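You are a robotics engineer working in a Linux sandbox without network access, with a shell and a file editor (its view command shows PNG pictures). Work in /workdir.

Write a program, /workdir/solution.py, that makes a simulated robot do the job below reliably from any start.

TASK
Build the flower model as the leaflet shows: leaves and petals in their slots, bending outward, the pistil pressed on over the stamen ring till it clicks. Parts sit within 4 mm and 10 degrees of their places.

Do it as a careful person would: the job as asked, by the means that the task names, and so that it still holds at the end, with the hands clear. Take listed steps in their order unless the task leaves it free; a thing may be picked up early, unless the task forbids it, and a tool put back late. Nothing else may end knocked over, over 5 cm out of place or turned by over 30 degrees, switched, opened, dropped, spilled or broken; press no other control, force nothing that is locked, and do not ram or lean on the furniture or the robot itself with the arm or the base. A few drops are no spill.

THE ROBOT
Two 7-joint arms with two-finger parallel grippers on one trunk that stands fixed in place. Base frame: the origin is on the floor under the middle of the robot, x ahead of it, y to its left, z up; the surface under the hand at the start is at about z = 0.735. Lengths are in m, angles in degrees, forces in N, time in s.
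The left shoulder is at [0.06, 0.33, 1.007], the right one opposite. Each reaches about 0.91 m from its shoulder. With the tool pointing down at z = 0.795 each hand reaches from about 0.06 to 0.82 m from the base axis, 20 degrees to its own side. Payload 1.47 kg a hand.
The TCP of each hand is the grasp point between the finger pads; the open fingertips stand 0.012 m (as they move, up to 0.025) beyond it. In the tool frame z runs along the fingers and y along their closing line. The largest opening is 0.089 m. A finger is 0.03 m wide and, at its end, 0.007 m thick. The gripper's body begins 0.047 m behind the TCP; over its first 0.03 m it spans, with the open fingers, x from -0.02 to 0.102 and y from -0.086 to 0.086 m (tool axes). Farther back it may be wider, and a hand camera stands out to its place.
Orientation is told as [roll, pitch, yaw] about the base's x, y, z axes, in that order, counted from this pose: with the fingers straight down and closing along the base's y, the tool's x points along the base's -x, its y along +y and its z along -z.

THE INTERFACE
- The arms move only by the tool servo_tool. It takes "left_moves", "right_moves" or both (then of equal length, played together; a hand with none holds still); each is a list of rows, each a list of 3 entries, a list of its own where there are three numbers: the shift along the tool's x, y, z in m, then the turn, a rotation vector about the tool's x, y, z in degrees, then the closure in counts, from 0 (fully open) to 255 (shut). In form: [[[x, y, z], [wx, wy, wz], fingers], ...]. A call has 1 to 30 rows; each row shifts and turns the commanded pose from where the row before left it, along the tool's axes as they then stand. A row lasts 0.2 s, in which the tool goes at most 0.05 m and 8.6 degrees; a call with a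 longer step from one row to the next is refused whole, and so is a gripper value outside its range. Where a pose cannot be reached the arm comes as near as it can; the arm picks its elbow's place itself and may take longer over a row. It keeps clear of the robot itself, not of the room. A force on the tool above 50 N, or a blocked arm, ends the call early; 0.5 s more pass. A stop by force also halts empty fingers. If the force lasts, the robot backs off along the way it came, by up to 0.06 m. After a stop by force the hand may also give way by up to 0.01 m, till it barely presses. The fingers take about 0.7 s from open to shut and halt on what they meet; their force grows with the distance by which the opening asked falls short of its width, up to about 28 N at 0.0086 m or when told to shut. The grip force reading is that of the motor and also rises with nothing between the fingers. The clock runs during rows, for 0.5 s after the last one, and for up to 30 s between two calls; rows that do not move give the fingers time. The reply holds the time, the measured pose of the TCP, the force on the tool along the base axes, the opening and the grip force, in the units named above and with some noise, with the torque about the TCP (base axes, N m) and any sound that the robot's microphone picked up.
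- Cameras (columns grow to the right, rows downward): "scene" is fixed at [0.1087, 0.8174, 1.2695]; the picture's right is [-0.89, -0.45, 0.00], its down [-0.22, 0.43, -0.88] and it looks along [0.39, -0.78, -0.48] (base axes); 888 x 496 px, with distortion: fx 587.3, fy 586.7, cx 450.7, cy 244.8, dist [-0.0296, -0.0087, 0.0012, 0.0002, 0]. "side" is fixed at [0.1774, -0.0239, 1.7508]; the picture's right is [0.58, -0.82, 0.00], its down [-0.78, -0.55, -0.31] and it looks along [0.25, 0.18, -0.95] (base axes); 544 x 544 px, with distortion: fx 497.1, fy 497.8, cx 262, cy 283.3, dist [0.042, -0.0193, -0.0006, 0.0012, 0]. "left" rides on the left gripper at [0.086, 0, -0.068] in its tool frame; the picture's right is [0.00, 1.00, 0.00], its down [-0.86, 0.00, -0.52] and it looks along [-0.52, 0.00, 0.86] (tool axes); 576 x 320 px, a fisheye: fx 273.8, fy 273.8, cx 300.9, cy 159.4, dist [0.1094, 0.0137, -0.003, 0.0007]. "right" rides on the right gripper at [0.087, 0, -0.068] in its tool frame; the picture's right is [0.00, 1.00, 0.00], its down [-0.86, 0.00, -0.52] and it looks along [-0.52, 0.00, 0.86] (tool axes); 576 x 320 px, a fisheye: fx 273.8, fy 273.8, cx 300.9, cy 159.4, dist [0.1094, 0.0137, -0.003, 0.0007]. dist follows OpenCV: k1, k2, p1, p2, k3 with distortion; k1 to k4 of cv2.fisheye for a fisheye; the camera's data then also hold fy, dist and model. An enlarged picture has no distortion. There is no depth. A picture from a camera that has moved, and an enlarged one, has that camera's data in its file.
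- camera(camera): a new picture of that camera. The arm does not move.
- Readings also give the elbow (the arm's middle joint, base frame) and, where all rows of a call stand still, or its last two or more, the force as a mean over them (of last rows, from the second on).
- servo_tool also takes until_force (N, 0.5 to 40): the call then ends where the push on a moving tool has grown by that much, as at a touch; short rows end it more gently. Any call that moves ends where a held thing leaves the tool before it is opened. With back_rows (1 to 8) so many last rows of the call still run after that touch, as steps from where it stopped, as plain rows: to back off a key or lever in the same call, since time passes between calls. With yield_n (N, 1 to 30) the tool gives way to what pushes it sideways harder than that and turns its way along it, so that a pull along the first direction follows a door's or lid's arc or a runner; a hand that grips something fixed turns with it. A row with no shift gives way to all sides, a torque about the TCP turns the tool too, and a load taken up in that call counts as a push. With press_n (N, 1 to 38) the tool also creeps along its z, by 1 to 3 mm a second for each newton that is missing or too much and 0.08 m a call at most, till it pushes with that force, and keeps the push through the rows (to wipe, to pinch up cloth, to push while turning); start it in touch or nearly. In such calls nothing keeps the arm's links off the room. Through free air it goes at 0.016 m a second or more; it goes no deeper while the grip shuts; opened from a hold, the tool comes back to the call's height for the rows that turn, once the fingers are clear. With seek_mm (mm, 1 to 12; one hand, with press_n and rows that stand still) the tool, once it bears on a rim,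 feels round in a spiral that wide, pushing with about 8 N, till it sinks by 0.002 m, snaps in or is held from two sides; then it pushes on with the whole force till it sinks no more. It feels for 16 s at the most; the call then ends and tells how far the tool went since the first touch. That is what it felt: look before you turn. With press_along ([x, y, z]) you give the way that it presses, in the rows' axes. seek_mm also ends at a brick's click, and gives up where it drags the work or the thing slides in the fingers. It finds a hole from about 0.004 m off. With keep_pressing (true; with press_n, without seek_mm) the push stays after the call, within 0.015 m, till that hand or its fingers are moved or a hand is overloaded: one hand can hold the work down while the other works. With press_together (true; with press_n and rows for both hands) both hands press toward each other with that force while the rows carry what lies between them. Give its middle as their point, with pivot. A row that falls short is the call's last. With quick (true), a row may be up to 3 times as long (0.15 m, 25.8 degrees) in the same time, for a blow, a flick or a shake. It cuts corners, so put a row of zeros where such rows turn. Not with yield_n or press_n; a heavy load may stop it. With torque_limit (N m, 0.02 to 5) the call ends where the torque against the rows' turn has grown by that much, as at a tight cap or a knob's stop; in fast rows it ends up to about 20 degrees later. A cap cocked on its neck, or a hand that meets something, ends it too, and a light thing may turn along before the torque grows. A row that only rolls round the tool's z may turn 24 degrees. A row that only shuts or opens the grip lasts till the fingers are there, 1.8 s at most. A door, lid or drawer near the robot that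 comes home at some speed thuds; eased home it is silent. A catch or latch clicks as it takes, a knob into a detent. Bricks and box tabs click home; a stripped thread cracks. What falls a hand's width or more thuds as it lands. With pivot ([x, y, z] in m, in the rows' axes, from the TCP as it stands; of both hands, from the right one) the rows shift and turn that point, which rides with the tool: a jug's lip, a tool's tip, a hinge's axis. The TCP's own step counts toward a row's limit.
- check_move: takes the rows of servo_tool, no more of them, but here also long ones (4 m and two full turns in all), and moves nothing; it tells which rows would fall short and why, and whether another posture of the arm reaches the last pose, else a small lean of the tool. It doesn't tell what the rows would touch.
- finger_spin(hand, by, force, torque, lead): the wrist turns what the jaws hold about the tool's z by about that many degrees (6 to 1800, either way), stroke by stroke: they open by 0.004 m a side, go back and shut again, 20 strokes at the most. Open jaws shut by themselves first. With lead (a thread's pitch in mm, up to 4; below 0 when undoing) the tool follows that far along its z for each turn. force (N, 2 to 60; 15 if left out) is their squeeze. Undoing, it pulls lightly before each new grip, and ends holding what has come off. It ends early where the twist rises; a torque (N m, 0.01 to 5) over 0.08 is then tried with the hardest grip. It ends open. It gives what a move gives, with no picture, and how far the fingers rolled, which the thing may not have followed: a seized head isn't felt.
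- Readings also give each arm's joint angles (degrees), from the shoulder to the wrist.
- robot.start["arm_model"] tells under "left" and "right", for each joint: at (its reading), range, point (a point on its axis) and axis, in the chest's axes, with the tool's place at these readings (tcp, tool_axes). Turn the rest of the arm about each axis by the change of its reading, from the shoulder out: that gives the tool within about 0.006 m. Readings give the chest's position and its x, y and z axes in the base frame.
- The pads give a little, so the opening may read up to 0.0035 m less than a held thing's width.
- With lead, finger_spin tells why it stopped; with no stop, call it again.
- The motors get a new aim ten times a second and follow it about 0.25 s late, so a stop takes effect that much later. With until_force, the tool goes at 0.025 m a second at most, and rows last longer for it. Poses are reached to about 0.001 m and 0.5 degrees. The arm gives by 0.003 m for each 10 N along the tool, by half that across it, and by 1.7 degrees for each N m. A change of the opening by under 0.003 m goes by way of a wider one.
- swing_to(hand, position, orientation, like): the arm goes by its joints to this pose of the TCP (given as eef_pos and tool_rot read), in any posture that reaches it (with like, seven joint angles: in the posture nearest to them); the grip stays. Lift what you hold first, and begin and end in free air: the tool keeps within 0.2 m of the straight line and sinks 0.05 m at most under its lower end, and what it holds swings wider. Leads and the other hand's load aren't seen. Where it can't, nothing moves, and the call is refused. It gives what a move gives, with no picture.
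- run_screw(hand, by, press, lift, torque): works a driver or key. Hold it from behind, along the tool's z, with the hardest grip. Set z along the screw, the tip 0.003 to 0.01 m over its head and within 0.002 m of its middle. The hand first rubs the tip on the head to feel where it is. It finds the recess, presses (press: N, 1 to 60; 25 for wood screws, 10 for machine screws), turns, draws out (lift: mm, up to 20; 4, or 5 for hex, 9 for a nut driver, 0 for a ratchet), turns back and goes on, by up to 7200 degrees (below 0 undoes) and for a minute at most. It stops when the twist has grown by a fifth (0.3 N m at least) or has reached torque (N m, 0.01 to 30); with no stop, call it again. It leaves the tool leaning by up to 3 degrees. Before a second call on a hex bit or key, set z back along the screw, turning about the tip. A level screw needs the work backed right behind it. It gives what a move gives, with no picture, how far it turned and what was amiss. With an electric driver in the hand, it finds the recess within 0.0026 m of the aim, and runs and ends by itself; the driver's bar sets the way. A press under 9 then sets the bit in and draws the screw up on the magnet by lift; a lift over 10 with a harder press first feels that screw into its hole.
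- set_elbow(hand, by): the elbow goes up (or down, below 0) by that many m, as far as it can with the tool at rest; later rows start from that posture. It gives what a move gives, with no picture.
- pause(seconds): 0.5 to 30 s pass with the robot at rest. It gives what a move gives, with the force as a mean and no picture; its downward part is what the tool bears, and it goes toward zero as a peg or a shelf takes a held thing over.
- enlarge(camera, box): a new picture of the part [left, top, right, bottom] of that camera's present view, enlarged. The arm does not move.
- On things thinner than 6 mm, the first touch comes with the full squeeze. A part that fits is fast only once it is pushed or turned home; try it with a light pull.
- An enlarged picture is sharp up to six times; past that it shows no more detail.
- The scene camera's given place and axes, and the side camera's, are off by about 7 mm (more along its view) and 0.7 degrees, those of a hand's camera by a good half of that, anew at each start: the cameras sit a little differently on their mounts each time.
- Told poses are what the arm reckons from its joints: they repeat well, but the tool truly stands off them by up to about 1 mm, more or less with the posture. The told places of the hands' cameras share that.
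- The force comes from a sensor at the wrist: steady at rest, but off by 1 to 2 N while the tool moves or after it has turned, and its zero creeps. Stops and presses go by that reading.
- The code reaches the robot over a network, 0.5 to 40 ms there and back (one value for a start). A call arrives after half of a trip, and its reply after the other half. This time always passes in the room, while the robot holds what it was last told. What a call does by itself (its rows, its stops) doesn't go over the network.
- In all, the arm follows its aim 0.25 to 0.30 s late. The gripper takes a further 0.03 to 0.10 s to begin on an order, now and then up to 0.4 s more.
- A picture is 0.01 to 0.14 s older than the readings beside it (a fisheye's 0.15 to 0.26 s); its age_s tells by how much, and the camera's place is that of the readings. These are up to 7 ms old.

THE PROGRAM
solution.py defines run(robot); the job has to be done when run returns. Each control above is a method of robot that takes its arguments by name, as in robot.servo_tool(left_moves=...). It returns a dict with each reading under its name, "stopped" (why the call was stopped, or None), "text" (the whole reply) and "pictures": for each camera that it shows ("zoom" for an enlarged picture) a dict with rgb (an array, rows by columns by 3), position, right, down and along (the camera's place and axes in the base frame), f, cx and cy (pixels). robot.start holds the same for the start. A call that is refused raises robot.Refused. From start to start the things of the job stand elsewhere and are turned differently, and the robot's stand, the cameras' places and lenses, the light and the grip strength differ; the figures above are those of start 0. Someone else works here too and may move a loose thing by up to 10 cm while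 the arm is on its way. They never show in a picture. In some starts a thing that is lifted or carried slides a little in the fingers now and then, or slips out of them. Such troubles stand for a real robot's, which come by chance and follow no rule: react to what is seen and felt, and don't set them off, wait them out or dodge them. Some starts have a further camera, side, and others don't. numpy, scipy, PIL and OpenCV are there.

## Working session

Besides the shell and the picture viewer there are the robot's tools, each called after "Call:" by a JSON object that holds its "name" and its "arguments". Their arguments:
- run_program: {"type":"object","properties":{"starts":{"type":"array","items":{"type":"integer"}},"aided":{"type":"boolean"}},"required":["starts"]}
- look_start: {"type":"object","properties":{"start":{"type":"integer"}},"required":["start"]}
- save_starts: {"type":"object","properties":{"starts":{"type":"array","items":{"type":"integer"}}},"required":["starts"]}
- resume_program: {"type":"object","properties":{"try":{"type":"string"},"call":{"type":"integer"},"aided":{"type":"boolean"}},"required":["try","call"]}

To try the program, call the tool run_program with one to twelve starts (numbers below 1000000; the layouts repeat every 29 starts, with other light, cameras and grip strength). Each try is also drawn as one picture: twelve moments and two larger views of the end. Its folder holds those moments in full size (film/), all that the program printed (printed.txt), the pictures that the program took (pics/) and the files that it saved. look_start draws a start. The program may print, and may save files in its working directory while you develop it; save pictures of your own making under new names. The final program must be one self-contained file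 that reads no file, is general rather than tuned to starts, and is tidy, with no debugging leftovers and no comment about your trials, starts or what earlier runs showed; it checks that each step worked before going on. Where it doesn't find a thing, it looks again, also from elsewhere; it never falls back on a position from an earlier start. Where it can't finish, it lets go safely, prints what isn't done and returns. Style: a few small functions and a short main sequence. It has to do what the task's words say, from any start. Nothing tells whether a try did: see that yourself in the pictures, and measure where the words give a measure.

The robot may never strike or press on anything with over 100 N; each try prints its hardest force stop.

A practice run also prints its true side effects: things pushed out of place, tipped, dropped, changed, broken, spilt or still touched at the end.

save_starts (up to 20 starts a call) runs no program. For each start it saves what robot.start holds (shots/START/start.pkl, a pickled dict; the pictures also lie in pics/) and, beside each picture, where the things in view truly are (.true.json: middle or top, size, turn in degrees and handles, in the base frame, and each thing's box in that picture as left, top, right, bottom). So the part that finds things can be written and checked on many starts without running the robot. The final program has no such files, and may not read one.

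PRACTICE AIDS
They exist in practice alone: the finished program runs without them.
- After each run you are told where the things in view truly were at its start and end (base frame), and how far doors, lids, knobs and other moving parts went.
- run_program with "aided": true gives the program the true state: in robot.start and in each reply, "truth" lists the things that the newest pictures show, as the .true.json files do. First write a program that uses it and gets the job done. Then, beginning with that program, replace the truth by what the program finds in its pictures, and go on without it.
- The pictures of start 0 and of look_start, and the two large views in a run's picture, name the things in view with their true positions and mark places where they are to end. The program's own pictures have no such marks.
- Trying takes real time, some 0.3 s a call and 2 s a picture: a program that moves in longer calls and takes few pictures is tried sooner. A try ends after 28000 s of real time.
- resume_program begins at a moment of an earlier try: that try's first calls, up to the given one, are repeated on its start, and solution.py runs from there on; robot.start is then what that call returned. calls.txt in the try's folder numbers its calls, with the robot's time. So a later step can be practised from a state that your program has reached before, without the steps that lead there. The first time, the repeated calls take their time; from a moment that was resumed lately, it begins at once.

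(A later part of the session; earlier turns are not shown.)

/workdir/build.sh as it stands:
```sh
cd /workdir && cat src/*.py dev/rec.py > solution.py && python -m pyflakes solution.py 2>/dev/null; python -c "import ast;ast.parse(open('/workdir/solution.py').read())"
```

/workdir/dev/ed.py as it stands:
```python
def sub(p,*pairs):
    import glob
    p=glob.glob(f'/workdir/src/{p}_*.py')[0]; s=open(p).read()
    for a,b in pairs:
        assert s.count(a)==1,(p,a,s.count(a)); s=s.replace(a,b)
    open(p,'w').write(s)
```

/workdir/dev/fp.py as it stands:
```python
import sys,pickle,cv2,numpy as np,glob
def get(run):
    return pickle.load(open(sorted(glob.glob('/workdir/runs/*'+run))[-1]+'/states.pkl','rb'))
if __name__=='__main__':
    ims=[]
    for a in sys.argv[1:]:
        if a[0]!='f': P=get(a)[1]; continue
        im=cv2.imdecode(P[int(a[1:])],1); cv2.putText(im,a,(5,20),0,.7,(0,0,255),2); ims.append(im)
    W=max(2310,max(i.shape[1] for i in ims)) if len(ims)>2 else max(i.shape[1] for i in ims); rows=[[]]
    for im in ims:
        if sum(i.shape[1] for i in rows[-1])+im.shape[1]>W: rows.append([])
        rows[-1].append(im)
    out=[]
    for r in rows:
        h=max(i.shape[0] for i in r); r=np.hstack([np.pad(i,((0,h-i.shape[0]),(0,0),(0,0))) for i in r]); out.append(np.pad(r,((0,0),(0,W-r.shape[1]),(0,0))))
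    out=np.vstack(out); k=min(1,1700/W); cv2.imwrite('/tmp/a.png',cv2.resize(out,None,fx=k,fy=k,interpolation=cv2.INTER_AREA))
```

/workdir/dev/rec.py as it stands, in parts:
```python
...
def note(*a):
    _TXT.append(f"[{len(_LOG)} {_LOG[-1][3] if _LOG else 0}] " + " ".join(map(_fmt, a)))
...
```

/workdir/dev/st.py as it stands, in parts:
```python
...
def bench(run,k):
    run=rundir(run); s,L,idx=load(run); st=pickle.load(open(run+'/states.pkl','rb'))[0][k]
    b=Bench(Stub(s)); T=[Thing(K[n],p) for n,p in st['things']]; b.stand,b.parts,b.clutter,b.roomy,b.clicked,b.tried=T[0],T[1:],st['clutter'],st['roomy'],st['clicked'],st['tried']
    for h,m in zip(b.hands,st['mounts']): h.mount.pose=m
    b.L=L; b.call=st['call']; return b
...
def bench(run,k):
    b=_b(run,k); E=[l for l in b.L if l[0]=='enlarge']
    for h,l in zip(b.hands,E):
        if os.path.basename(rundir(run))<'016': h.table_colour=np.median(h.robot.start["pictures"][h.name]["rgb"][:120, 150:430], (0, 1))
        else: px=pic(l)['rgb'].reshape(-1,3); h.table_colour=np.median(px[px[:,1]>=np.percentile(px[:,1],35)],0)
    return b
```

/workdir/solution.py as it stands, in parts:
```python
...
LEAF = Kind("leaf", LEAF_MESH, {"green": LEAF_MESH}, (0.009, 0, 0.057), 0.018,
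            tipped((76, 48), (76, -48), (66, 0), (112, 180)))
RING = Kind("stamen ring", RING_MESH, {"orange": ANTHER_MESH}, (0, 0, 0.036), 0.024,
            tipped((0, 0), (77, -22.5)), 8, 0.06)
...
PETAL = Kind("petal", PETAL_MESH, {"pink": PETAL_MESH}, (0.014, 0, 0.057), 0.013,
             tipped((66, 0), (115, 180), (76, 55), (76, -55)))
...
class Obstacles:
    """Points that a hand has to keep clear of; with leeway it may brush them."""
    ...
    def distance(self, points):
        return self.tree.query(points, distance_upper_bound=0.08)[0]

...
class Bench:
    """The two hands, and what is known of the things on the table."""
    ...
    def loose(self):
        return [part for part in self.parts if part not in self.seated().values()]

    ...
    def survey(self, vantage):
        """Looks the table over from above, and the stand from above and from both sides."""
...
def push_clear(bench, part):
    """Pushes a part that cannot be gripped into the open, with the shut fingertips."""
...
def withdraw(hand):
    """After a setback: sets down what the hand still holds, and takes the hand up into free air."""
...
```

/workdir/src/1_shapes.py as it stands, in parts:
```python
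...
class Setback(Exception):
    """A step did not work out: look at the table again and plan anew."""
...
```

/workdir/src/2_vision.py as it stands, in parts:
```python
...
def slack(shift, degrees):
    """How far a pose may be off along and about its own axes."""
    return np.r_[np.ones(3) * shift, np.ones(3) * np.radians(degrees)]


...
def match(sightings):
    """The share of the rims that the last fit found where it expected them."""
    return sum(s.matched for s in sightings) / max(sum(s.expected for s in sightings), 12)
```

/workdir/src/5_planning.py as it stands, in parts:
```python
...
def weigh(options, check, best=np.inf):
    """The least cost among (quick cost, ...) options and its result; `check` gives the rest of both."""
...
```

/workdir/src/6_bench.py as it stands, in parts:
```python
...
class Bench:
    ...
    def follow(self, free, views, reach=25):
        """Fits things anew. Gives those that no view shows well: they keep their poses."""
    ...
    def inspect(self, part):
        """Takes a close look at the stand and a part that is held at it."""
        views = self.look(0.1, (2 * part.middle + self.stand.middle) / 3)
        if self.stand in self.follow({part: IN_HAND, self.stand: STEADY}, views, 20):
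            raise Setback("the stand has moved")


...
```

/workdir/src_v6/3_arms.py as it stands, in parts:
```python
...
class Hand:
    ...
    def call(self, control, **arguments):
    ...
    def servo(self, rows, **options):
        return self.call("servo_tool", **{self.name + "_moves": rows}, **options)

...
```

```bash
cd /workdir/dev; cat > sl2.py <<'E'
import re,glob,sys,collections
C=collections.defaultdict(lambda:[0,0]); per=[]
for d in sorted(sum([glob.glob('/workdir/runs/'+a) for a in sys.argv[1:]],[])):
    T=open(d+'/notes.txt').read().split('] take ')[1:]; n=0
    for t in T:
        m=re.match(r'\w+ (\w+).*? w=(\S+) way=\((.*?)\) tilt=(\d+).*skew=(\S+) direct=(\w)',t); w=eval(m[3])
        if 'width' not in t or 'fingers missed' in t: continue
        s='left the tool' in t; n+=s
        k=(m[1],m[2],w[3],m[5]!='None',abs(w[0])>60); C[k][0]+=1; C[k][1]+=s
    per.append(f'{d[-3:]}:{n}')
for k in sorted(C): print(*k,C[k],end=' | ')
print(); print(*per)
E
python sl2.py '016_*' '017_*' '018_*'; python fp.py 018_start355 $(grep -A1 "^\[\(784\|848\|944\) .*take" ../runs/018_start355/notes.txt | grep -o "f[0-9]*$")
```

```text
leaf 0.007 5 False False [60, 4] | leaf 0.007 5 False True [7, 0] | leaf 0.007 10 False True [22, 0] | leaf 0.007 10 True True [2, 0] | leaf 0.014 10 False True [2, 0] | leaf 0.014 10 True True [1, 0] | leaf 0.037 5 False False [3, 0] | leaf 0.037 5 False True [3, 0] | leaf 0.037 5 True True [1, 0] | leaf 0.037 10 False False [22, 0] | leaf 0.037 10 False True [11, 2] | petal 0.014 5 False True [1, 1] | petal 0.014 5 True True [1, 1] | petal 0.014 10 False True [5, 0] | petal 0.014 10 True True [2, 1] | petal 0.051 5 False False [65, 0] | petal 0.051 5 False True [12, 4] | petal 0.051 5 True False [2, 1] | petal 0.051 5 True True [2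, 0] | petal 0.051 10 False False [107, 3] | petal 0.051 10 False True [41, 3] | petal 0.051 10 True False [4, 1] | petal 0.051 10 True True [12, 1] | pistil 0.019 5 False False [1, 0] | pistil 0.019 5 False True [4, 0] | pistil 0.019 5 True False [2, 0] | pistil 0.019 5 True True [1, 0] | pistil 0.019 10 False False [37, 5] | stamen 0.044 10 False False [36, 0] | stamen 0.044 10 False True [1, 0] | stamen 0.044 10 True True [1, 0] | stand 0.008 10 False False [36, 0] | 
287:0 292:0 319:1 320:0 322:0 323:0 324:2 325:0 327:0 328:2 329:0 331:0 333:0 334:0 335:1 336:0 337:0 338:0 339:2 340:0 341:2 342:0 343:0 344:3 339:0 345:0 346:3 347:1 348:1 349:0 350:0 351:0 352:0 353:0 354:2 355:7
```

View /tmp/a.png

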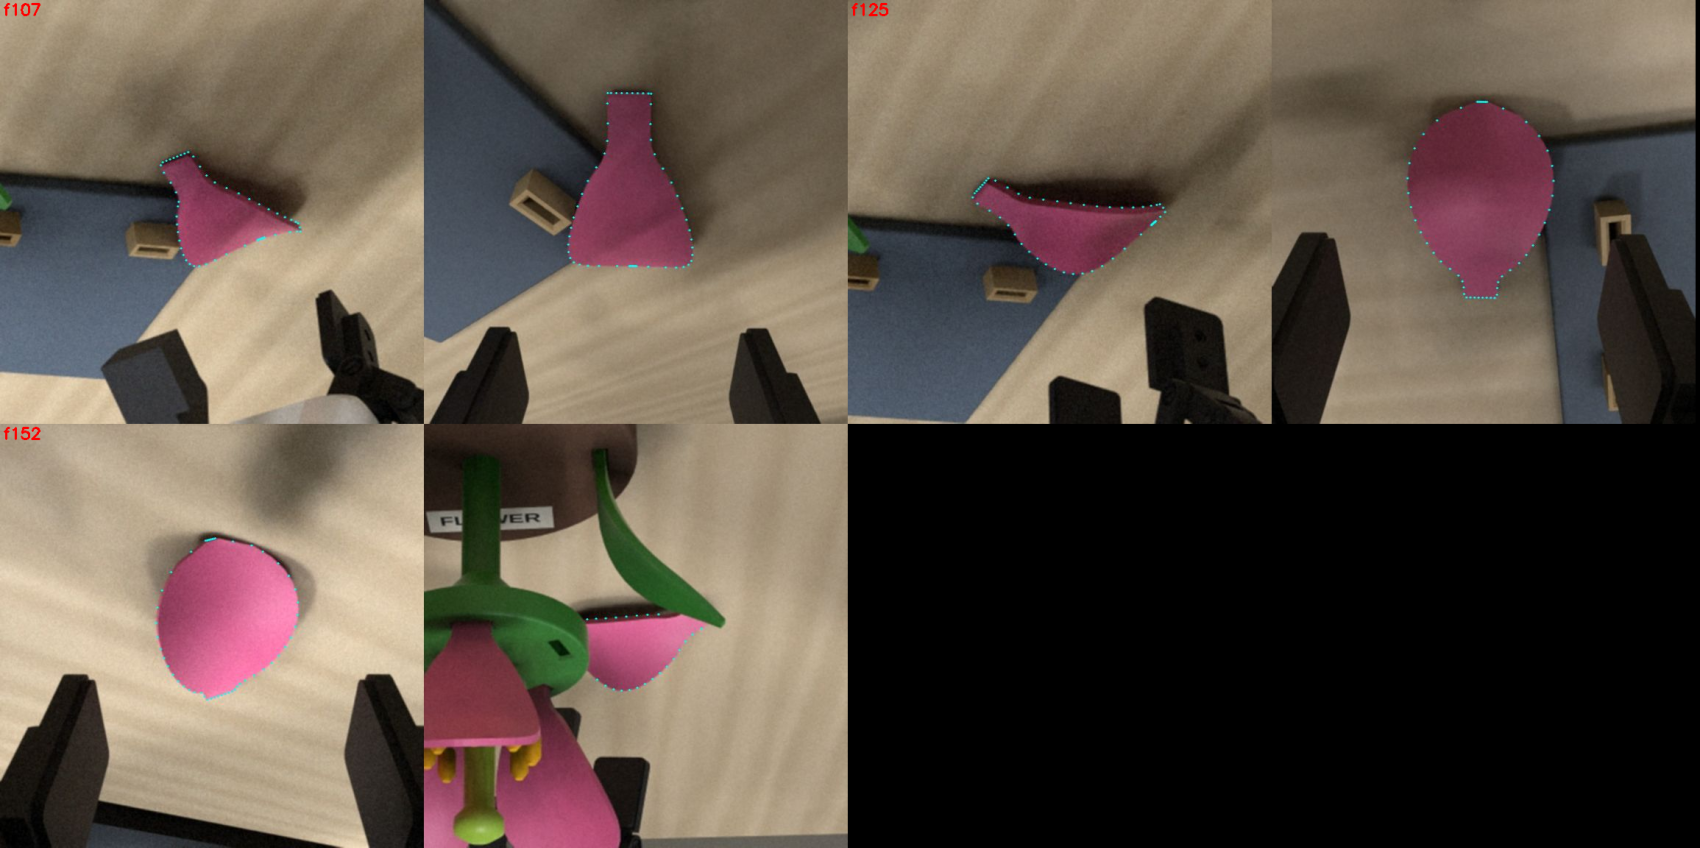

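```bash
cd /workdir/dev; export OMP_NUM_THREADS=1; cat > e1.py <<'E'
from ed import sub
sub(2,('''# How far a camera may stand off its told pose in one posture of its arm.
SHAKE = slack(0.0007, 0.08)


''',''),('''def fit(sightings, free, reach=25):
''','''ON_TABLE = slack((0.01, 0.01, 0.0003), (0.01, 0.01, 8))
STEADY = slack((0.002, 0.002, 0.0002), (0.01, 0.01, 0.7))
LOOSE = slack(0.01, 15)
IN_HAND = slack(0.004, 4)
# How far a camera may stand off its told pose in one posture of its arm.
SHAKE = slack(0.0007, 0.08)


def fit(sightings, free, reach):
'''))
sub(3,('''    def servo(self, rows, **options):
        return self.call("servo_tool", **{self.name + "_moves": rows}, **options)

    def still(self, count):
        return [[[0, 0, 0], [0, 0, 0], self.closure]] * count
''','''    def servo(self, rows, **options):
        """Plays some rows, and two more that stand still."""
        still = [[0, 0, 0], [0, 0, 0], self.closure]
        return self.call("servo_tool", **{self.name + "_moves": [*rows, still, still]}, **options)
'''),('self.servo(self.still(2))','self.servo([])'),('rows + self.still(2),','rows,'),
('''        self.closure = int(np.clip(round''','''        """Opens or shuts the fingers to a width."""
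        self.closure = int(np.clip(round'''))
sub(4,('''ON_TABLE = slack((0.01, 0.01, 0.0003), (0.01, 0.01, 8))
LOOSE = slack(0.01, 15)
''',''))
sub(5,('''    best, result = weigh(options, check)
''','''    _, result = weigh(options, check)
'''),('''    note("   cost", best)
''',''))
sub(6,('''STEADY = slack((0.002, 0.002, 0.0002), (0.01, 0.01, 0.7))
IN_HAND = slack(0.004, 4)
''',''),('''        """Takes a close look at the stand and a part that is held at it."""
''','''        """Takes a close look at a part that is held at the stand; tells whether the stand was seen there."""
'''),('''        if self.stand in self.follow({part: IN_HAND, self.stand: STEADY}, views, 20):
            raise Setback("the stand has moved")
''','''        return self.stand not in self.follow({part: IN_HAND, self.stand: STEADY}, views, 20)
'''),('def follow(self, free, views, reach=25):','def follow(self, free, views, reach):'))
sub(7,('''        bench.inspect(part)
        aside =''','''        if not bench.inspect(part):
            raise Setback("the stand is not where it was")
        aside ='''))
E
python e1.py; cd ..; sh build.sh; cd dev; (timeout 570 python plan1.py 0 > /tmp/o1 2>&1 & timeout 570 python plan1.py 1 > /tmp/o2 2>&1; wait); cat /tmp/o1 /tmp/o2 | sed 's/stand \[[^]]*\]/S/' | cut -c1-130
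```

```text
203 S leD2 leD2 stD0 piD0 peD0 peD2 per3 peD1 per3 peD1 peD1  17s
207 aside aside S ler4 leD3 ler6 leD3 stD0 piD0 peD0 peD2 peD4 peD3 per6 peD1  19s
209 aside S leD4 ler4 leD2 stD0 piD0 peD0 peD1 peD1 peD1 peD2  17s
211 S ler5 leD2 ler6 leD0 stD0 piD0 peD0 peD1 peD2 peD2 peD3  20s
213 S leD2 ler6 leD3 stD0 piD0 peD0 peD2 per4 peD1 per5 peD1 per5 peD1  21s
215 aside S ler3 leD0 leD4 stD0 piD0 peD0 peD1 peD1 peD1 peD2  18s
('leaf', np.False_) [(10, 5), (15, 1), (20, 1)]
('leaf', np.True_) [(10, 3), (15, 1), (20, 4), (25, 3), (30, 1)]
('petal', np.False_) [(10, 4), (20, 1), (25, 2)]
('petal', np.True_) [(10, 15), (15, 7), (20, 7), (25, 1)]
('pistil', np.False_) [(15, 1), (20, 1)]
('pistil', np.True_) [(15, 6)]
('stamen ring', np.False_) [(10, 1)]
('stamen ring', np.True_) [(10, 6)]
204 S leD3 leD4 stD0 piD0 peD0 peD1 per3 peD1 per6 peD1 per6 peD1  20s
208 aside S leD2 ler3 leD0 stD0 piD0 peD0 peD0 peD1 peD3 per4 peD1  20s
210 aside S ler4 leD2 ler5 leD3 stD0 piD0 peD0 peD0 peD3 per3 peD1 per7 peD1  25s
212 aside S leD4 ler5 leD3 stD0 piD0 peD0 peD0 peD1 per4 peD1 per6 peD2  21s
214 S ler4 leD2 ler5 leD3 stD0 piD0 peD0 peD0 per4 peD1 per4 peD1 per7 peD1  22s
216 S leD3 ler4 leD3 stD0 piD0 peD0 peD1 peD2 peD3 per5 peD1  16s
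('leaf', np.False_) [(10, 5), (15, 3)]
('leaf', np.True_) [(10, 2), (15, 2), (20, 4), (25, 4)]
('petal', np.False_) [(10, 8), (15, 2), (20, 2), (25, 2)]
('petal', np.True_) [(10, 5), (15, 8), (20, 14), (25, 3)]
('pistil', np.True_) [(15, 6)]
('stamen ring', np.True_) [(10, 6)]
```

Call:
{"name": "run_program", "arguments": {"starts": [350,353,356,357,358,359,360,361,362,363,364,365]}}

```text
start 350: the program ran to its end; ended at 1077 s after 578 calls; force stops 0; side effects: none; picture: runs/019_start350/film.png
truly, at the start (base frame, m): flower stand middle [0.64, -0.074, 0.802], turned 10.0 degrees; green leaf middle [0.753, -0.02, 0.74], turned 148.0 degrees; green leaf middle [0.635, 0.122, 0.742], turned -77.0 degrees; stamen ring middle [0.622, 0.187, 0.764], turned -108.0 degrees; pink petal middle [0.493, -0.119, 0.737], turned 105.0 degrees; pink petal middle [0.682, -0.38, 0.745], turned 58.0 degrees; pink petal middle [0.575, -0.314, 0.745], turned -108.0 degrees; pink petal middle [0.788, -0.112, 0.737], turned 65.0 degrees; pink petal middle [0.552, -0.213, 0.738], turned 6.0 degrees; pistil middle [0.754, 0.094, 0.768], turned 65.0 degrees; leaf board middle [0.645, 0.18, 0.747], turned -90.0 degrees; petal board middle [0.62, -0.317, 0.745], turned -112.0 degrees
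truly, at the end (base frame, m): flower stand middle [0.473, 0.038, 0.802], turned 1.0 degrees; green leaf middle [0.545, 0.039, 0.793], turned 1.0 degrees; green leaf middle [0.401, 0.036, 0.793], turned -179.0 degrees; stamen ring middle [0.474, 0.038, 0.874], turned -179.0 degrees; pink petal middle [0.471, 0.09, 0.88], turned 91.0 degrees; pink petal middle [0.522, 0.055, 0.88], turned 19.0 degrees; pink petal middle [0.443, -0.004, 0.88], turned -125.0 degrees; pink petal middle [0.504, -0.003, 0.88], turned -53.0 degrees; pink petal middle [0.424, 0.053, 0.88], turned 163.0 degrees; pistil middle [0.473, 0.038, 0.892], turned -85.0 degrees; petal board middle [0.619, -0.317, 0.745], turned -112.0 degrees
The flower is built.

start 353: the program ran to its end; ended at 1133 s after 578 calls; force stops 0; side effects: none; picture: runs/019_start353/film.png
truly, at the start (base frame, m): flower stand middle [0.681, 0.038, 0.802], turned 174.0 degrees; green leaf middle [0.55, -0.068, 0.74], turned -44.0 degrees; green leaf middle [0.716, 0.288, 0.741], turned 1.0 degrees; stamen ring middle [0.795, 0.187, 0.756], turned -68.0 degrees; pink petal middle [0.519, 0.138, 0.737], turned 137.0 degrees; pink petal middle [0.522, -0.274, 0.737], turned 102.0 degrees; pink petal middle [0.542, -0.153, 0.741], turned 139.0 degrees; pink petal middle [0.672, -0.299, 0.741], turned -94.0 degrees; pink petal middle [0.795, -0.075, 0.737], turned 163.0 degrees; pistil middle [0.648, 0.37, 0.768], turned 7.0 degrees; leaf board middle [0.637, 0.283, 0.747], turned -90.0 degrees
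truly, at the end (base frame, m): flower stand middle [0.474, -0.007, 0.802], turned 180.0 degrees; green leaf middle [0.546, -0.007, 0.793], turned 0.0 degrees; green leaf middle [0.402, -0.007, 0.793], turned 180.0 degrees; stamen ring middle [0.474, -0.007, 0.874], turned -45.0 degrees; pink petal middle [0.474, -0.058, 0.88], turned -90.0 degrees; pink petal middle [0.444, 0.036, 0.88], turned 126.0 degrees; pink petal middle [0.425, -0.023, 0.88], turned -162.0 degrees; pink petal middle [0.506, 0.034, 0.88], turned 54.0 degrees; pink petal middle [0.523, -0.024, 0.88], turned -18.0 degrees; pistil middle [0.474, -0.007, 0.892], turned -78.0 degrees; folded blue t-shirt middle [0.626, -0.517, 0.766], turned -89.0 degrees; folded green t-shirt middle [0.629, -0.513, 0.745], turned -91.0 degrees; leaf board middle [0.637, 0.283, 0.747], turned -90.0 degrees
The flower is built.

start 356: the program ran to its end; ended at 973 s after 550 calls; force stops 0; side effects: none; picture: runs/019_start356/film.png
truly, at the start (base frame, m): flower stand middle [0.444, 0.005, 0.802], turned 90.0 degrees; green leaf middle [0.463, -0.12, 0.74], turned 119.0 degrees; green leaf middle [0.701, 0.247, 0.74], turned -108.0 degrees; stamen ring middle [0.676, 0.054, 0.756], turned -46.0 degrees; pink petal middle [0.602, 0.04, 0.737], turned -12.0 degrees; pink petal middle [0.62, -0.174, 0.737], turned -160.0 degrees; pink petal middle [0.679, -0.097, 0.737], turned -59.0 degrees; pink petal middle [0.691, -0.393, 0.741], turned -74.0 degrees; pink petal middle [0.752, -0.171, 0.737], turned -153.0 degrees; pistil middle [0.755, -0.032, 0.768], turned -85.0 degrees; leaf board middle [0.6, 0.185, 0.747], turned -86.0 degrees
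truly, at the end (base frame, m): flower stand middle [0.43, 0.035, 0.802], turned 0.0 degrees; green leaf middle [0.501, 0.035, 0.793], turned 0.0 degrees; green leaf middle [0.358, 0.035, 0.793], turned -180.0 degrees; stamen ring middle [0.43, 0.036, 0.874], turned -180.0 degrees; pink petal middle [0.398, -0.005, 0.88], turned -126.0 degrees; pink petal middle [0.429, 0.087, 0.88], turned 90.0 degrees; pink petal middle [0.479, 0.052, 0.88], turned 18.0 degrees; pink petal middle [0.46, -0.006, 0.88], turned -54.0 degrees; pink petal middle [0.381, 0.051, 0.88], turned 162.0 degrees; pistil middle [0.43, 0.035, 0.892], turned 63.0 degrees; petal board middle [0.609, -0.322, 0.745], turned -89.0 degrees; folded blue t-shirt middle [0.576, -0.617, 0.766], turned -89.0 degrees
Setback: the fingers missed the leaf
The flower is built.

start 357: the program ran to its end; ended at 1150 s after 611 calls; force stops 0; side effects: none; picture: runs/019_start357/film.png
truly, at the start (base frame, m): flower stand middle [0.667, 0.113, 0.802], turned 64.0 degrees; green leaf middle [0.529, 0.256, 0.74], turned -53.0 degrees; green leaf middle [0.696, 0.245, 0.74], turned -176.0 degrees; stamen ring middle [0.624, 0.382, 0.764], turned -100.0 degrees; pink petal middle [0.856, -0.019, 0.737], turned 37.0 degrees; pink petal middle [0.543, -0.161, 0.745], turned 170.0 degrees; pink petal middle [0.507, 0.097, 0.737], turned -138.0 degrees; pink petal middle [0.393, 0.005, 0.737], turned 138.0 degrees; pink petal middle [0.635, -0.184, 0.741], turned 147.0 degrees; pistil middle [0.602, 0.237, 0.768], turned 10.0 degrees; petal board middle [0.587, -0.098, 0.745], turned -86.0 degrees; folded blue t-shirt middle [0.576, -0.417, 0.766], turned -89.0 degrees; leaf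 board middle [0.588, 0.407, 0.747], turned -81.0 degrees; folded green t-shirt middle [0.578, -0.413, 0.745], turned -91.0 degrees
truly, at the end (base frame, m): flower stand middle [0.516, 0.078, 0.802], turned 0.0 degrees; green leaf middle [0.444, 0.078, 0.793], turned 180.0 degrees; green leaf middle [0.588, 0.077, 0.793], turned 0.0 degrees; stamen ring middle [0.516, 0.078, 0.874], turned -45.0 degrees; pink petal middle [0.546, 0.036, 0.88], turned -54.0 degrees; pink petal middle [0.565, 0.094, 0.88], turned 18.0 degrees; pink petal middle [0.485, 0.037, 0.88], turned -126.0 degrees; pink petal middle [0.467, 0.094, 0.88], turned 162.0 degrees; pink petal middle [0.515, 0.129, 0.88], turned 90.0 degrees; pistil middle [0.516, 0.078, 0.892], turned -56.0 degrees; folded blue t-shirt middle [0.576, -0.417, 0.766], turned -89.0 degrees; leaf board middle [0.588, 0.407, 0.747], turned -81.0 degrees; folded green t-shirt middle [0.578, -0.413, 0.745], turned -91.0 degrees
The flower is built.

start 358: the program ran to its end; ended at 950 s after 536 calls; force stops 0; side effects: none; picture: runs/019_start358/film.png
truly, at the start (base frame, m): flower stand middle [0.627, -0.066, 0.802], turned -25.0 degrees; green leaf middle [0.795, 0.063, 0.74], turned -2.0 degrees; green leaf middle [0.575, 0.233, 0.745], turned 178.0 degrees; stamen ring middle [0.779, 0.139, 0.756], turned 50.0 degrees; pink petal middle [0.679, -0.199, 0.737], turned 49.0 degrees; pink petal middle [0.757, -0.159, 0.737], turned 123.0 degrees; pink petal middle [0.693, -0.31, 0.745], turned 117.0 degrees; pink petal middle [0.555, -0.321, 0.741], turned 14.0 degrees; pink petal middle [0.743, -0.484, 0.737], turned -98.0 degrees; pistil middle [0.537, -0.212, 0.768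], turned -147.0 degrees; petal board middle [0.645, -0.35, 0.745], turned -90.0 degrees
truly, at the end (base frame, m): flower stand middle [0.54, -0.062, 0.802], turned -14.0 degrees; green leaf middle [0.471, -0.044, 0.793], turned 166.0 degrees; green leaf middle [0.61, -0.079, 0.793], turned -14.0 degrees; stamen ring middle [0.541, -0.061, 0.874], turned 31.0 degrees; pink petal middle [0.558, -0.11, 0.88], turned -68.0 degrees; pink petal middle [0.553, -0.012, 0.88], turned 76.0 degrees; pink petal middle [0.5, -0.093, 0.88], turned -140.0 degrees; pink petal middle [0.497, -0.034, 0.88], turned 148.0 degrees; pink petal middle [0.592, -0.058, 0.88], turned 4.0 degrees; pistil middle [0.54, -0.062, 0.892], turned -118.0 degrees; petal board middle [0.647, -0.35, 0.745], turned -91.0 degrees
Setback: the fingers missed the stand
The flower is built.

start 359: the program ran to its end; ended at 1193 s after 648 calls; force stops 0; side effects: none; picture: runs/019_start359/film.png
truly, at the start (base frame, m): flower stand middle [0.626, -0.079, 0.802], turned -91.0 degrees; green leaf middle [0.623, 0.036, 0.74], turned -160.0 degrees; green leaf middle [0.751, 0.213, 0.74], turned -31.0 degrees; stamen ring middle [0.448, 0.199, 0.756], turned 36.0 degrees; pink petal middle [0.63, -0.377, 0.743], turned 7.0 degrees; pink petal middle [0.594, -0.459, 0.737], turned -69.0 degrees; pink petal middle [0.697, -0.349, 0.741], turned -23.0 degrees; pink petal middle [0.617, -0.157, 0.749], turned 86.0 degrees; pink petal middle [0.514, -0.159, 0.737], turned 21.0 degrees; pistil middle [0.563, 0.035, 0.768], turned -19.0 degrees; petal board middle [0.595, -0.3, 0.745], turned -90.0 degrees; leaf board middle [0.595, 0.18, 0.747], turned -90.0 degrees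; folded blue t-shirt middle [0.576, -0.617, 0.766], turned -89.0 degrees; folded green t-shirt middle [0.579, -0.613, 0.745], turned -91.0 degrees
truly, at the end (base frame, m): flower stand middle [0.413, -0.006, 0.802], turned 178.0 degrees; green leaf middle [0.342, -0.003, 0.793], turned 178.0 degrees; green leaf middle [0.485, -0.009, 0.793], turned -2.0 degrees; stamen ring middle [0.413, -0.006, 0.874], turned 132.0 degrees; pink petal middle [0.364, -0.02, 0.88], turned -164.0 degrees; pink petal middle [0.385, 0.037, 0.88], turned 124.0 degrees; pink petal middle [0.447, 0.033, 0.88], turned 52.0 degrees; pink petal middle [0.413, -0.058, 0.88], turned -92.0 degrees; pink petal middle [0.462, -0.024, 0.88], turned -20.0 degrees; pistil middle [0.413, -0.006, 0.892], turned -112.0 degrees; petal board middle [0.595, -0.3, 0.745], turned -90.0 degrees; folded blue t-shirt middle [0.576, -0.617, 0.766], turned -89.0 degrees
The flower is built.

start 360: the program ran to its end; ended at 996 s after 546 calls; force stops 0; side effects: none; picture: runs/019_start360/film.png
truly, at the start (base frame, m): flower stand middle [0.656, -0.03, 0.802], turned -82.0 degrees; green leaf middle [0.513, 0.225, 0.744], turned -171.0 degrees; green leaf middle [0.587, 0.171, 0.742], turned 92.0 degrees; stamen ring middle [0.563, 0.333, 0.756], turned 159.0 degrees; pink petal middle [0.707, -0.334, 0.745], turned -158.0 degrees; pink petal middle [0.644, -0.187, 0.745], turned 100.0 degrees; pink petal middle [0.763, 0.056, 0.737], turned -147.0 degrees; pink petal middle [0.721, -0.241, 0.745], turned 178.0 degrees; pink petal middle [0.48, -0.014, 0.737], turned -168.0 degrees; pistil middle [0.68, 0.092, 0.768], turned 14.0 degrees; leaf board middle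 [0.645, 0.23, 0.747], turned -90.0 degrees; petal board middle [0.662, -0.264, 0.745], turned -89.0 degrees
truly, at the end (base frame, m): flower stand middle [0.473, -0.004, 0.802], turned 0.0 degrees; green leaf middle [0.545, -0.004, 0.793], turned 0.0 degrees; green leaf middle [0.402, -0.004, 0.793], turned 180.0 degrees; stamen ring middle [0.474, -0.004, 0.874], turned -135.0 degrees; pink petal middle [0.472, 0.048, 0.88], turned 90.0 degrees; pink petal middle [0.503, -0.046, 0.88], turned -54.0 degrees; pink petal middle [0.441, -0.044, 0.88], turned -126.0 degrees; pink petal middle [0.522, 0.013, 0.88], turned 18.0 degrees; pink petal middle [0.425, 0.013, 0.88], turned 162.0 degrees; pistil middle [0.473, -0.004, 0.892], turned 101.0 degrees; folded blue t-shirt middle [0.626, -0.567, 0.766], turned -89.0 degrees
The flower is built.

start 361: the program ran to its end; ended at 1074 s after 578 calls; force stops 0; side effects: none; picture: runs/019_start361/film.png
truly, at the start (base frame, m): flower stand middle [0.568, -0.085, 0.802], turned 83.0 degrees; green leaf middle [0.764, 0.186, 0.74], turned 166.0 degrees; green leaf middle [0.625, 0.101, 0.745], turned 46.0 degrees; stamen ring middle [0.468, 0.109, 0.756], turned 147.0 degrees; pink petal middle [0.732, -0.049, 0.737], turned -101.0 degrees; pink petal middle [0.455, -0.383, 0.738], turned 77.0 degrees; pink petal middle [0.616, -0.311, 0.745], turned -144.0 degrees; pink petal middle [0.419, -0.075, 0.737], turned -50.0 degrees; pink petal middle [0.719, -0.121, 0.737], turned -150.0 degrees; pistil middle [0.497, 0.305, 0.768], turned -153.0 degrees; leaf board middle [0.6, 0.178, 0.747], turned -89.0 degrees; petal board middle [0.579, -0.339, 0.745], turned -102.0 degrees
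truly, at the end (base frame, m): flower stand middle [0.535, -0.025, 0.802], turned 0.0 degrees; green leaf middle [0.464, -0.026, 0.793], turned -180.0 degrees; green leaf middle [0.607, -0.025, 0.793], turned 0.0 degrees; stamen ring middle [0.536, -0.025, 0.874], turned 90.0 degrees; pink petal middle [0.535, 0.026, 0.88], turned 90.0 degrees; pink petal middle [0.565, -0.068, 0.88], turned -54.0 degrees; pink petal middle [0.505, -0.067, 0.88], turned -126.0 degrees; pink petal middle [0.584, -0.009, 0.88], turned 18.0 degrees; pink petal middle [0.486, -0.009, 0.88], turned 162.0 degrees; pistil middle [0.535, -0.025, 0.892], turned -9.0 degrees; petal board middle [0.579, -0.339, 0.745], turned -102.0 degrees; folded blue t-shirt middle [0.576, -0.617, 0.766], turned -89.0 degrees; folded green t-shirt middle [0.579, -0.613, 0.745], turned -91.0 degrees
The flower is built.

start 362: the program ran to its end; ended at 1147 s after 603 calls; force stops 0; side effects: none; picture: runs/019_start362/film.png
truly, at the start (base frame, m): flower stand middle [0.665, 0.049, 0.802], turned 72.0 degrees; green leaf middle [0.586, 0.369, 0.741], turned -48.0 degrees; green leaf middle [0.524, 0.306, 0.746], turned 32.0 degrees; stamen ring middle [0.491, 0.179, 0.756], turned 0.0 degrees; pink petal middle [0.616, -0.243, 0.741], turned -120.0 degrees; pink petal middle [0.489, -0.01, 0.737], turned 141.0 degrees; pink petal middle [0.684, -0.289, 0.737], turned -178.0 degrees; pink petal middle [0.435, -0.271, 0.737], turned -128.0 degrees; pink petal middle [0.479, -0.156, 0.741], turned -70.0 degrees; pistil middle [0.543, 0.101, 0.768], turned 178.0 degrees; leaf board middle [0.58, 0.285, 0.747], turned -84.0 degrees; petal board middle [0.602, -0.172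, 0.745], turned -94.0 degrees
truly, at the end (base frame, m): flower stand middle [0.431, -0.029, 0.802], turned 0.0 degrees; green leaf middle [0.503, -0.029, 0.793], turned 0.0 degrees; green leaf middle [0.36, -0.029, 0.793], turned 180.0 degrees; stamen ring middle [0.431, -0.029, 0.874], turned -91.0 degrees; pink petal middle [0.46, -0.072, 0.88], turned -54.0 degrees; pink petal middle [0.399, -0.07, 0.88], turned -126.0 degrees; pink petal middle [0.48, -0.013, 0.88], turned 18.0 degrees; pink petal middle [0.382, -0.013, 0.88], turned 162.0 degrees; pink petal middle [0.429, 0.023, 0.88], turned 90.0 degrees; pistil middle [0.431, -0.029, 0.892], turned 25.0 degrees; folded blue t-shirt middle [0.576, -0.517, 0.766], turned -89.0 degrees; folded green t-shirt middle [0.579, -0.513, 0.745], turned -91.0 degrees; leaf board middle [0.581, 0.284, 0.747], turned -84.0 degrees
Setback: the stamen ring does not lie as it seemed to
The flower is built.

start 363: the program ran to its end; ended at 1333 s after 710 calls; force stops 0; side effects: none; picture: runs/019_start363/film.png
truly, at the start (base frame, m): flower stand middle [0.684, 0.013, 0.802], turned -96.0 degrees; green leaf middle [0.635, 0.227, 0.748], turned 164.0 degrees; green leaf middle [0.732, 0.149, 0.74], turned 127.0 degrees; stamen ring middle [0.471, 0.253, 0.756], turned 137.0 degrees; pink petal middle [0.596, 0.066, 0.737], turned 29.0 degrees; pink petal middle [0.486, -0.3, 0.737], turned -129.0 degrees; pink petal middle [0.769, -0.272, 0.741], turned 39.0 degrees; pink petal middle [0.473, -0.07, 0.737], turned -108.0 degrees; pink petal middle [0.681, -0.139, 0.737], turned 3.0 degrees; pistil middle [0.575, 0.118, 0.746], turned 17.0 degrees; petal board middle [0.645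, -0.25, 0.745], turned -90.0 degrees
truly, at the end (base frame, m): flower stand middle [0.472, -0.069, 0.802], turned -180.0 degrees; green leaf middle [0.544, -0.069, 0.793], turned 0.0 degrees; green leaf middle [0.401, -0.069, 0.793], turned -180.0 degrees; stamen ring middle [0.472, -0.069, 0.874], turned 46.0 degrees; pink petal middle [0.521, -0.085, 0.88], turned -18.0 degrees; pink petal middle [0.504, -0.028, 0.88], turned 54.0 degrees; pink petal middle [0.443, -0.026, 0.88], turned 126.0 degrees; pink petal middle [0.474, -0.121, 0.88], turned -90.0 degrees; pink petal middle [0.423, -0.085, 0.88], turned -162.0 degrees; pistil middle [0.472, -0.069, 0.892], turned -120.0 degrees; folded blue t-shirt middle [0.626, -0.567, 0.766], turned -89.0 degrees; leaf board middle [0.597, 0.242, 0.747], turned -96.0 degrees; folded green t-shirt middle [0.629, -0.563, 0.745], turned -91.0 degrees
Setback: the fingers missed the stand
The flower is built.

start 364: the program ran to its end; ended at 1034 s after 572 calls; force stops 0; side effects: none; picture: runs/019_start364/film.png
truly, at the start (base frame, m): flower stand middle [0.479, 0.029, 0.802], turned -74.0 degrees; green leaf middle [0.692, 0.339, 0.743], turned 137.0 degrees; green leaf middle [0.563, 0.357, 0.741], turned 91.0 degrees; stamen ring middle [0.745, 0.158, 0.756], turned -138.0 degrees; pink petal middle [0.477, 0.192, 0.737], turned 105.0 degrees; pink petal middle [0.658, -0.326, 0.737], turned -153.0 degrees; pink petal middle [0.405, -0.098, 0.737], turned 168.0 degrees; pink petal middle [0.71, -0.168, 0.741], turned -62.0 degrees; pink petal middle [0.445, -0.253, 0.737], turned 108.0 degrees; pistil middle [0.499, 0.403, 0.768], turned -46.0 degrees; leaf board middle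 [0.607, 0.304, 0.747], turned -91.0 degrees; petal board middle [0.595, -0.2, 0.745], turned -90.0 degrees
truly, at the end (base frame, m): flower stand middle [0.493, 0.014, 0.802], turned 0.0 degrees; green leaf middle [0.422, 0.014, 0.793], turned -180.0 degrees; green leaf middle [0.565, 0.014, 0.793], turned 0.0 degrees; stamen ring middle [0.493, 0.014, 0.874], turned 179.0 degrees; pink petal middle [0.542, 0.031, 0.88], turned 18.0 degrees; pink petal middle [0.492, 0.066, 0.88], turned 90.0 degrees; pink petal middle [0.461, -0.026, 0.88], turned -126.0 degrees; pink petal middle [0.524, -0.027, 0.88], turned -54.0 degrees; pink petal middle [0.444, 0.029, 0.88], turned 162.0 degrees; pistil middle [0.493, 0.014, 0.892], turned 135.0 degrees; folded blue t-shirt middle [0.576, -0.517, 0.766], turned -89.0 degrees; folded green t-shirt middle [0.579, -0.513, 0.745], turned -91.0 degrees; leaf board middle [0.608, 0.306, 0.747], turned -90.0 degrees
Setback: the fingers missed the leaf
The flower is built.

start 365: the program ran to its end; ended at 1167 s after 636 calls; force stops 0; side effects: none; picture: runs/019_start365/film.png
truly, at the start (base frame, m): flower stand middle [0.602, 0.013, 0.802], turned -87.0 degrees; green leaf middle [0.357, 0.132, 0.74], turned 17.0 degrees; green leaf middle [0.646, 0.264, 0.745], turned -148.0 degrees; stamen ring middle [0.512, 0.322, 0.764], turned -42.0 degrees; pink petal middle [0.491, -0.282, 0.741], turned 179.0 degrees; pink petal middle [0.452, -0.021, 0.737], turned -77.0 degrees; pink petal middle [0.444, 0.089, 0.737], turned -137.0 degrees; pink petal middle [0.683, -0.265, 0.741], turned -179.0 degrees; pink petal middle [0.743, -0.085, 0.737], turned -20.0 degrees; pistil middle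 [0.732, 0.014, 0.768], turned 14.0 degrees; petal board middle [0.567, -0.19, 0.745], turned -84.0 degrees; leaf board middle [0.615, 0.278, 0.747], turned -98.0 degrees
truly, at the end (base frame, m): flower stand middle [0.557, 0.035, 0.802], turned 179.0 degrees; green leaf middle [0.485, 0.037, 0.793], turned 179.0 degrees; green leaf middle [0.628, 0.034, 0.793], turned -1.0 degrees; stamen ring middle [0.557, 0.035, 0.874], turned 45.0 degrees; pink petal middle [0.557, -0.016, 0.88], turned -91.0 degrees; pink petal middle [0.605, 0.019, 0.88], turned -19.0 degrees; pink petal middle [0.507, 0.02, 0.88], turned -163.0 degrees; pink petal middle [0.588, 0.076, 0.88], turned 53.0 degrees; pink petal middle [0.528, 0.079, 0.88], turned 125.0 degrees; pistil middle [0.557, 0.035, 0.892], turned 45.0 degrees; folded blue t-shirt middle [0.576, -0.517, 0.766], turned -89.0 degrees; folded green t-shirt middle [0.579, -0.513, 0.745], turned -91.0 degrees; leaf board middle [0.615, 0.278, 0.747], turned -98.0 degrees; petal board middle [0.566, -0.191, 0.745], turned -84.0 degrees
Setback: the fingers missed the stand
Setback: stopped in row 12 (left hand): the held thing left the tool
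The flower is built.
```

View /workdir/runs/019_start365/film.png

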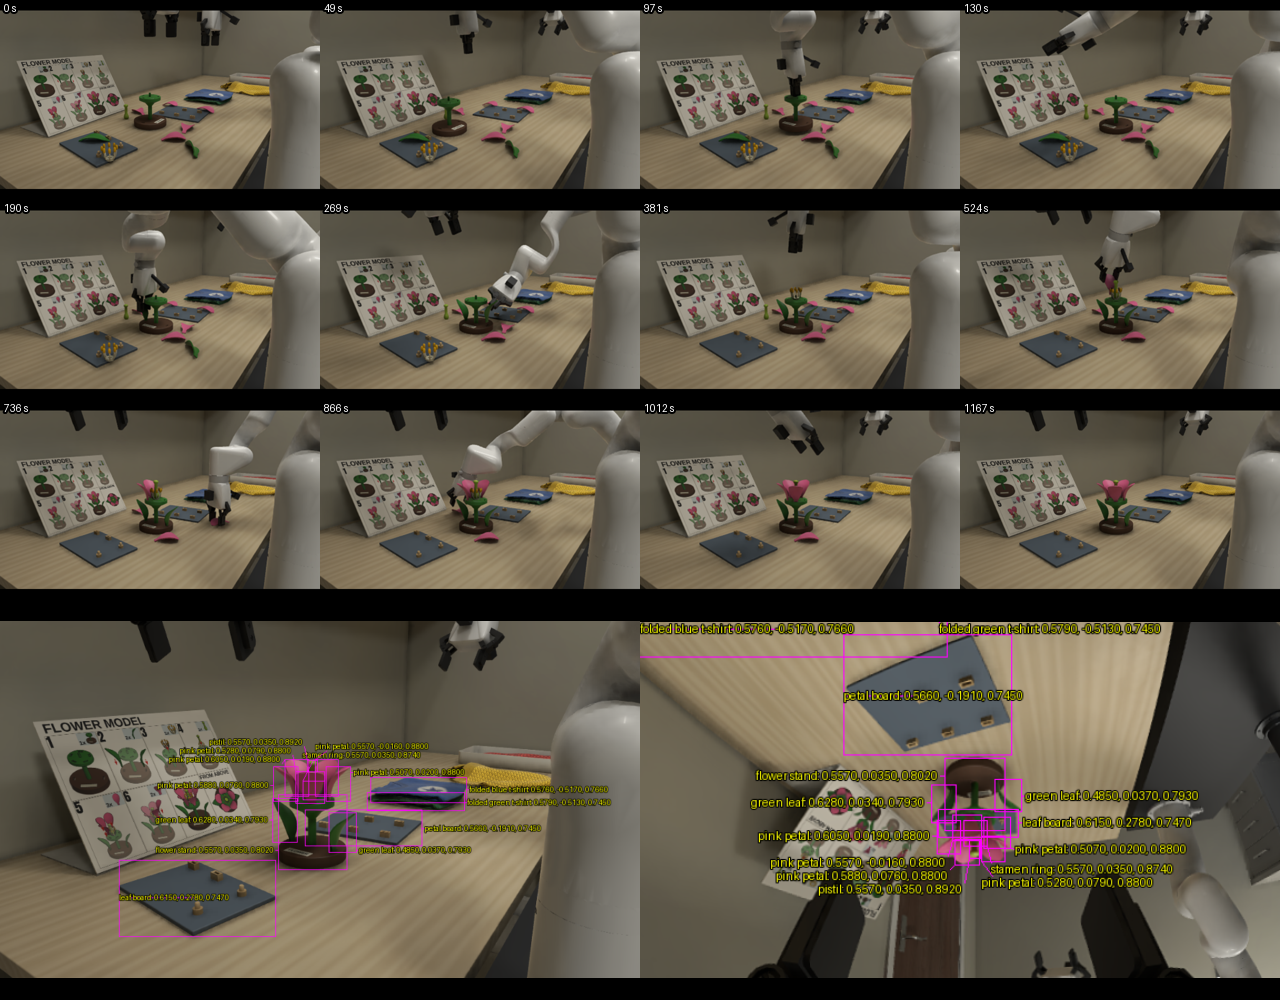

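```bash
cd /workdir; rm -rf src_v7; cp -r src src_v7; cat > dev/pushtest.py <<'E'


def run(robot):
    bench = Bench(robot)
    for kind in (PETAL, LEAF, PETAL, RING, None):
        try:
            bench.survey(0)
            if kind is None: return
            walls = Obstacles(bench.clutter)
            part = min((p for p in bench.loose() if p.kind is kind), key=lambda p: walls.distance(p.points).min())
            push_clear(bench, part)
        except Setback as setback:
            print(setback)
            for hand in bench.hands: withdraw(hand)
E
cat src/*.py dev/pushtest.py dev/rec.py > solution.py
```

```text
(no output)
```

Call:
{"name": "run_program", "arguments": {"starts": [355,359], "aided": true}}

```text
start 355: the program ran to its end; ended at 234 s after 112 calls; force stops 0; side effects: none; picture: runs/020_start355/film.png
truly, at the start (base frame, m): flower stand middle [0.542, 0.096, 0.802], turned -112.0 degrees; green leaf middle [0.689, 0.194, 0.74], turned 60.0 degrees; green leaf middle [0.561, 0.484, 0.74], turned 51.0 degrees; stamen ring middle [0.569, 0.358, 0.764], turned 104.0 degrees; pink petal middle [0.506, -0.092, 0.746], turned 104.0 degrees; pink petal middle [0.514, -0.185, 0.746], turned 124.0 degrees; pink petal middle [0.502, -0.012, 0.737], turned 56.0 degrees; pink petal middle [0.613, -0.045, 0.737], turned -19.0 degrees; pink petal middle [0.692, -0.083, 0.739], turned -99.0 degrees; pistil middle [0.478, 0.217, 0.768], turned -138.0 degrees; leaf board middle [0.59, 0.328, 0.747], turned -90.0 degrees; petal board middle [0.588, -0.163, 0.745], turned -91.0 degrees; flower leaflet middle [0.916, 0.181, 0.868], turned -87.0 degrees
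truly, at the end (base frame, m): flower stand middle [0.542, 0.096, 0.802], turned -112.0 degrees; green leaf middle [0.699, 0.173, 0.74], turned -92.0 degrees; green leaf middle [0.561, 0.484, 0.74], turned 51.0 degrees; stamen ring middle [0.564, 0.306, 0.764], turned 88.0 degrees; pink petal middle [0.48, -0.098, 0.746], turned 61.0 degrees; pink petal middle [0.471, -0.197, 0.746], turned 119.0 degrees; pink petal middle [0.502, -0.012, 0.737], turned 56.0 degrees; pink petal middle [0.593, -0.027, 0.739], turned 20.0 degrees; pink petal middle [0.692, -0.083, 0.739], turned -99.0 degrees; pistil middle [0.478, 0.217, 0.768], turned -138.0 degrees; folded blue t-shirt middle [0.576, -0.467, 0.766], turned -89.0 degrees; leaf board middle [0.591, 0.326, 0.747], turned -90.0 degrees; folded green t-shirt middle [0.578, -0.463, 0.745], turned -91.0 degrees

start 359: the program ran to its end; ended at 220 s after 111 calls; force stops 0; side effects: none; picture: runs/020_start359/film.png
truly, at the start (base frame, m): flower stand middle [0.626, -0.079, 0.802], turned -91.0 degrees; green leaf middle [0.623, 0.036, 0.74], turned -160.0 degrees; green leaf middle [0.751, 0.213, 0.74], turned -31.0 degrees; stamen ring middle [0.448, 0.199, 0.756], turned 36.0 degrees; pink petal middle [0.63, -0.377, 0.743], turned 7.0 degrees; pink petal middle [0.594, -0.459, 0.737], turned -69.0 degrees; pink petal middle [0.697, -0.349, 0.741], turned -23.0 degrees; pink petal middle [0.617, -0.157, 0.749], turned 86.0 degrees; pink petal middle [0.514, -0.159, 0.737], turned 21.0 degrees; pistil middle [0.563, 0.035, 0.768], turned -19.0 degrees; petal board middle [0.595, -0.3, 0.745], turned -90.0 degrees; leaf board middle [0.595, 0.18, 0.747], turned -90.0 degrees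; folded blue t-shirt middle [0.576, -0.617, 0.766], turned -89.0 degrees; folded green t-shirt middle [0.579, -0.613, 0.745], turned -91.0 degrees
truly, at the end (base frame, m): flower stand middle [0.625, -0.078, 0.802], turned -92.0 degrees; green leaf middle [0.623, 0.036, 0.74], turned -160.0 degrees; green leaf middle [0.743, 0.15, 0.74], turned -46.0 degrees; stamen ring middle [0.435, 0.153, 0.756], turned 75.0 degrees; pink petal middle [0.635, -0.368, 0.743], turned -6.0 degrees; pink petal middle [0.594, -0.459, 0.737], turned -69.0 degrees; pink petal middle [0.704, -0.323, 0.741], turned -30.0 degrees; pink petal middle [0.611, -0.142, 0.749], turned 87.0 degrees; pink petal middle [0.514, -0.159, 0.737], turned 21.0 degrees; pistil middle [0.563, 0.035, 0.768], turned -19.0 degrees; petal board middle [0.596, -0.277, 0.745], turned -82.0 degrees; folded blue t-shirt middle [0.576, -0.617, 0.766], turned -89.0 degrees; folded green t-shirt middle [0.579, -0.613, 0.745], turned -91.0 degrees
```

```bash
cd /workdir; cat > final.sh <<'E'
cat src/*.py | grep -v '^ *note(' > solution.py
E
sh final.sh; python -m py_compile solution.py; grep -n "note" solution.py; wc solution.py; awk 'length>110{print FILENAME":"NR": "length": "$0}' solution.py | cut -d: -f2-; python -m pyflakes solution.py 2>&1 | head; python - <<'E'
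import ast,re,collections
s=open('/workdir/solution.py').read(); t=ast.parse(s); W=collections.Counter(re.findall(r'\w+',s))
names={n.name for n in ast.walk(t) if isinstance(n,(ast.FunctionDef,ast.ClassDef))}|{n.id for n in ast.walk(t) if isinstance(n,ast.Name)}|{n.attr for n in ast.walk(t) if isinstance(n,ast.Attribute) and isinstance(n.ctx,ast.Store)}|{a.name for n in ast.walk(t) if isinstance(n,(ast.ImportFrom,)) for a in n.names}
print('once:',[n for n in names if W[n]==1])
for f in ast.walk(t):
    if isinstance(f,ast.FunctionDef):
        st={n.id for n in ast.walk(f) if isinstance(n,ast.Name) and isinstance(n.ctx,ast.Store)}|{a.arg for a in f.args.args}; ld={n.id for n in ast.walk(f) if isinstance(n,ast.Name) and isinstance(n.ctx,ast.Load)}
        if st-ld-{'_'}: print(f.name,st-ld-{'_'})
print(sorted((f.end_lineno-f.lineno+1,f.name) for f in ast.walk(t) if isinstance(f,ast.FunctionDef))[-8:])
E
```

```text
 1666  9429 77558 solution.py
647: 111:         square = carry(inv(camera), target) + radius * np.array([(1, 0, 0), (-1, 0, 0), (0, 1, 0), (0, -1, 0)])
694: 114:     score = support(points, kind.fill) * (x < 0.95) * (1 - 2.5 * (x - 0.45) ** 2 - y ** 2) * (1 - 2 * (z - TABLE))
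752: 111:     near_stand = any(other.kind is STAND and norm((other.middle - thing.middle)[:2]) < 0.11 for other in known)
1074: 111:                     yield costs[i], Grasp(hand, part, pinch, pinch.holds[i], spin, skew, direct[i] < detour[i])
1128: 115:     leans = [turn("zyz", angles) for angles in product(range(0, 360, 90), (175, 155, 135, 120), range(0, 360, 30))]
1151: 112:     load = np.r_[carry(inv(grasp.hold), grasp.part.kind.body.points), hand_corners(hand.opening).reshape(-1, 3)]
1157: 116:         stops = [between(first, unrolled, share) @ turn("z", roll * share) for share in np.linspace(0, 1, legs + 1)]
1241: 113:         options += [(cost, Grasp(hand, stand, pinch, hold, np.eye(4))) for hold, cost in zip(pinch.holds, costs)]
1277: 114:         return Obstacles(np.concatenate([self.clutter] + [t.points for t in self.things if t not in but]), leeway)
python3.13: No module named pyflakes
once: ['getattr', 'str', 'Exception', 'filter', 'iter']
viewpoint {'self'}
[(22, 'postures'), (22, 'run'), (22, 'survey'), (23, 'plan_site'), (23, 'spots'), (25, 'plan_push'), (25, 'plan_watch'), (26, 'misfit')]
```

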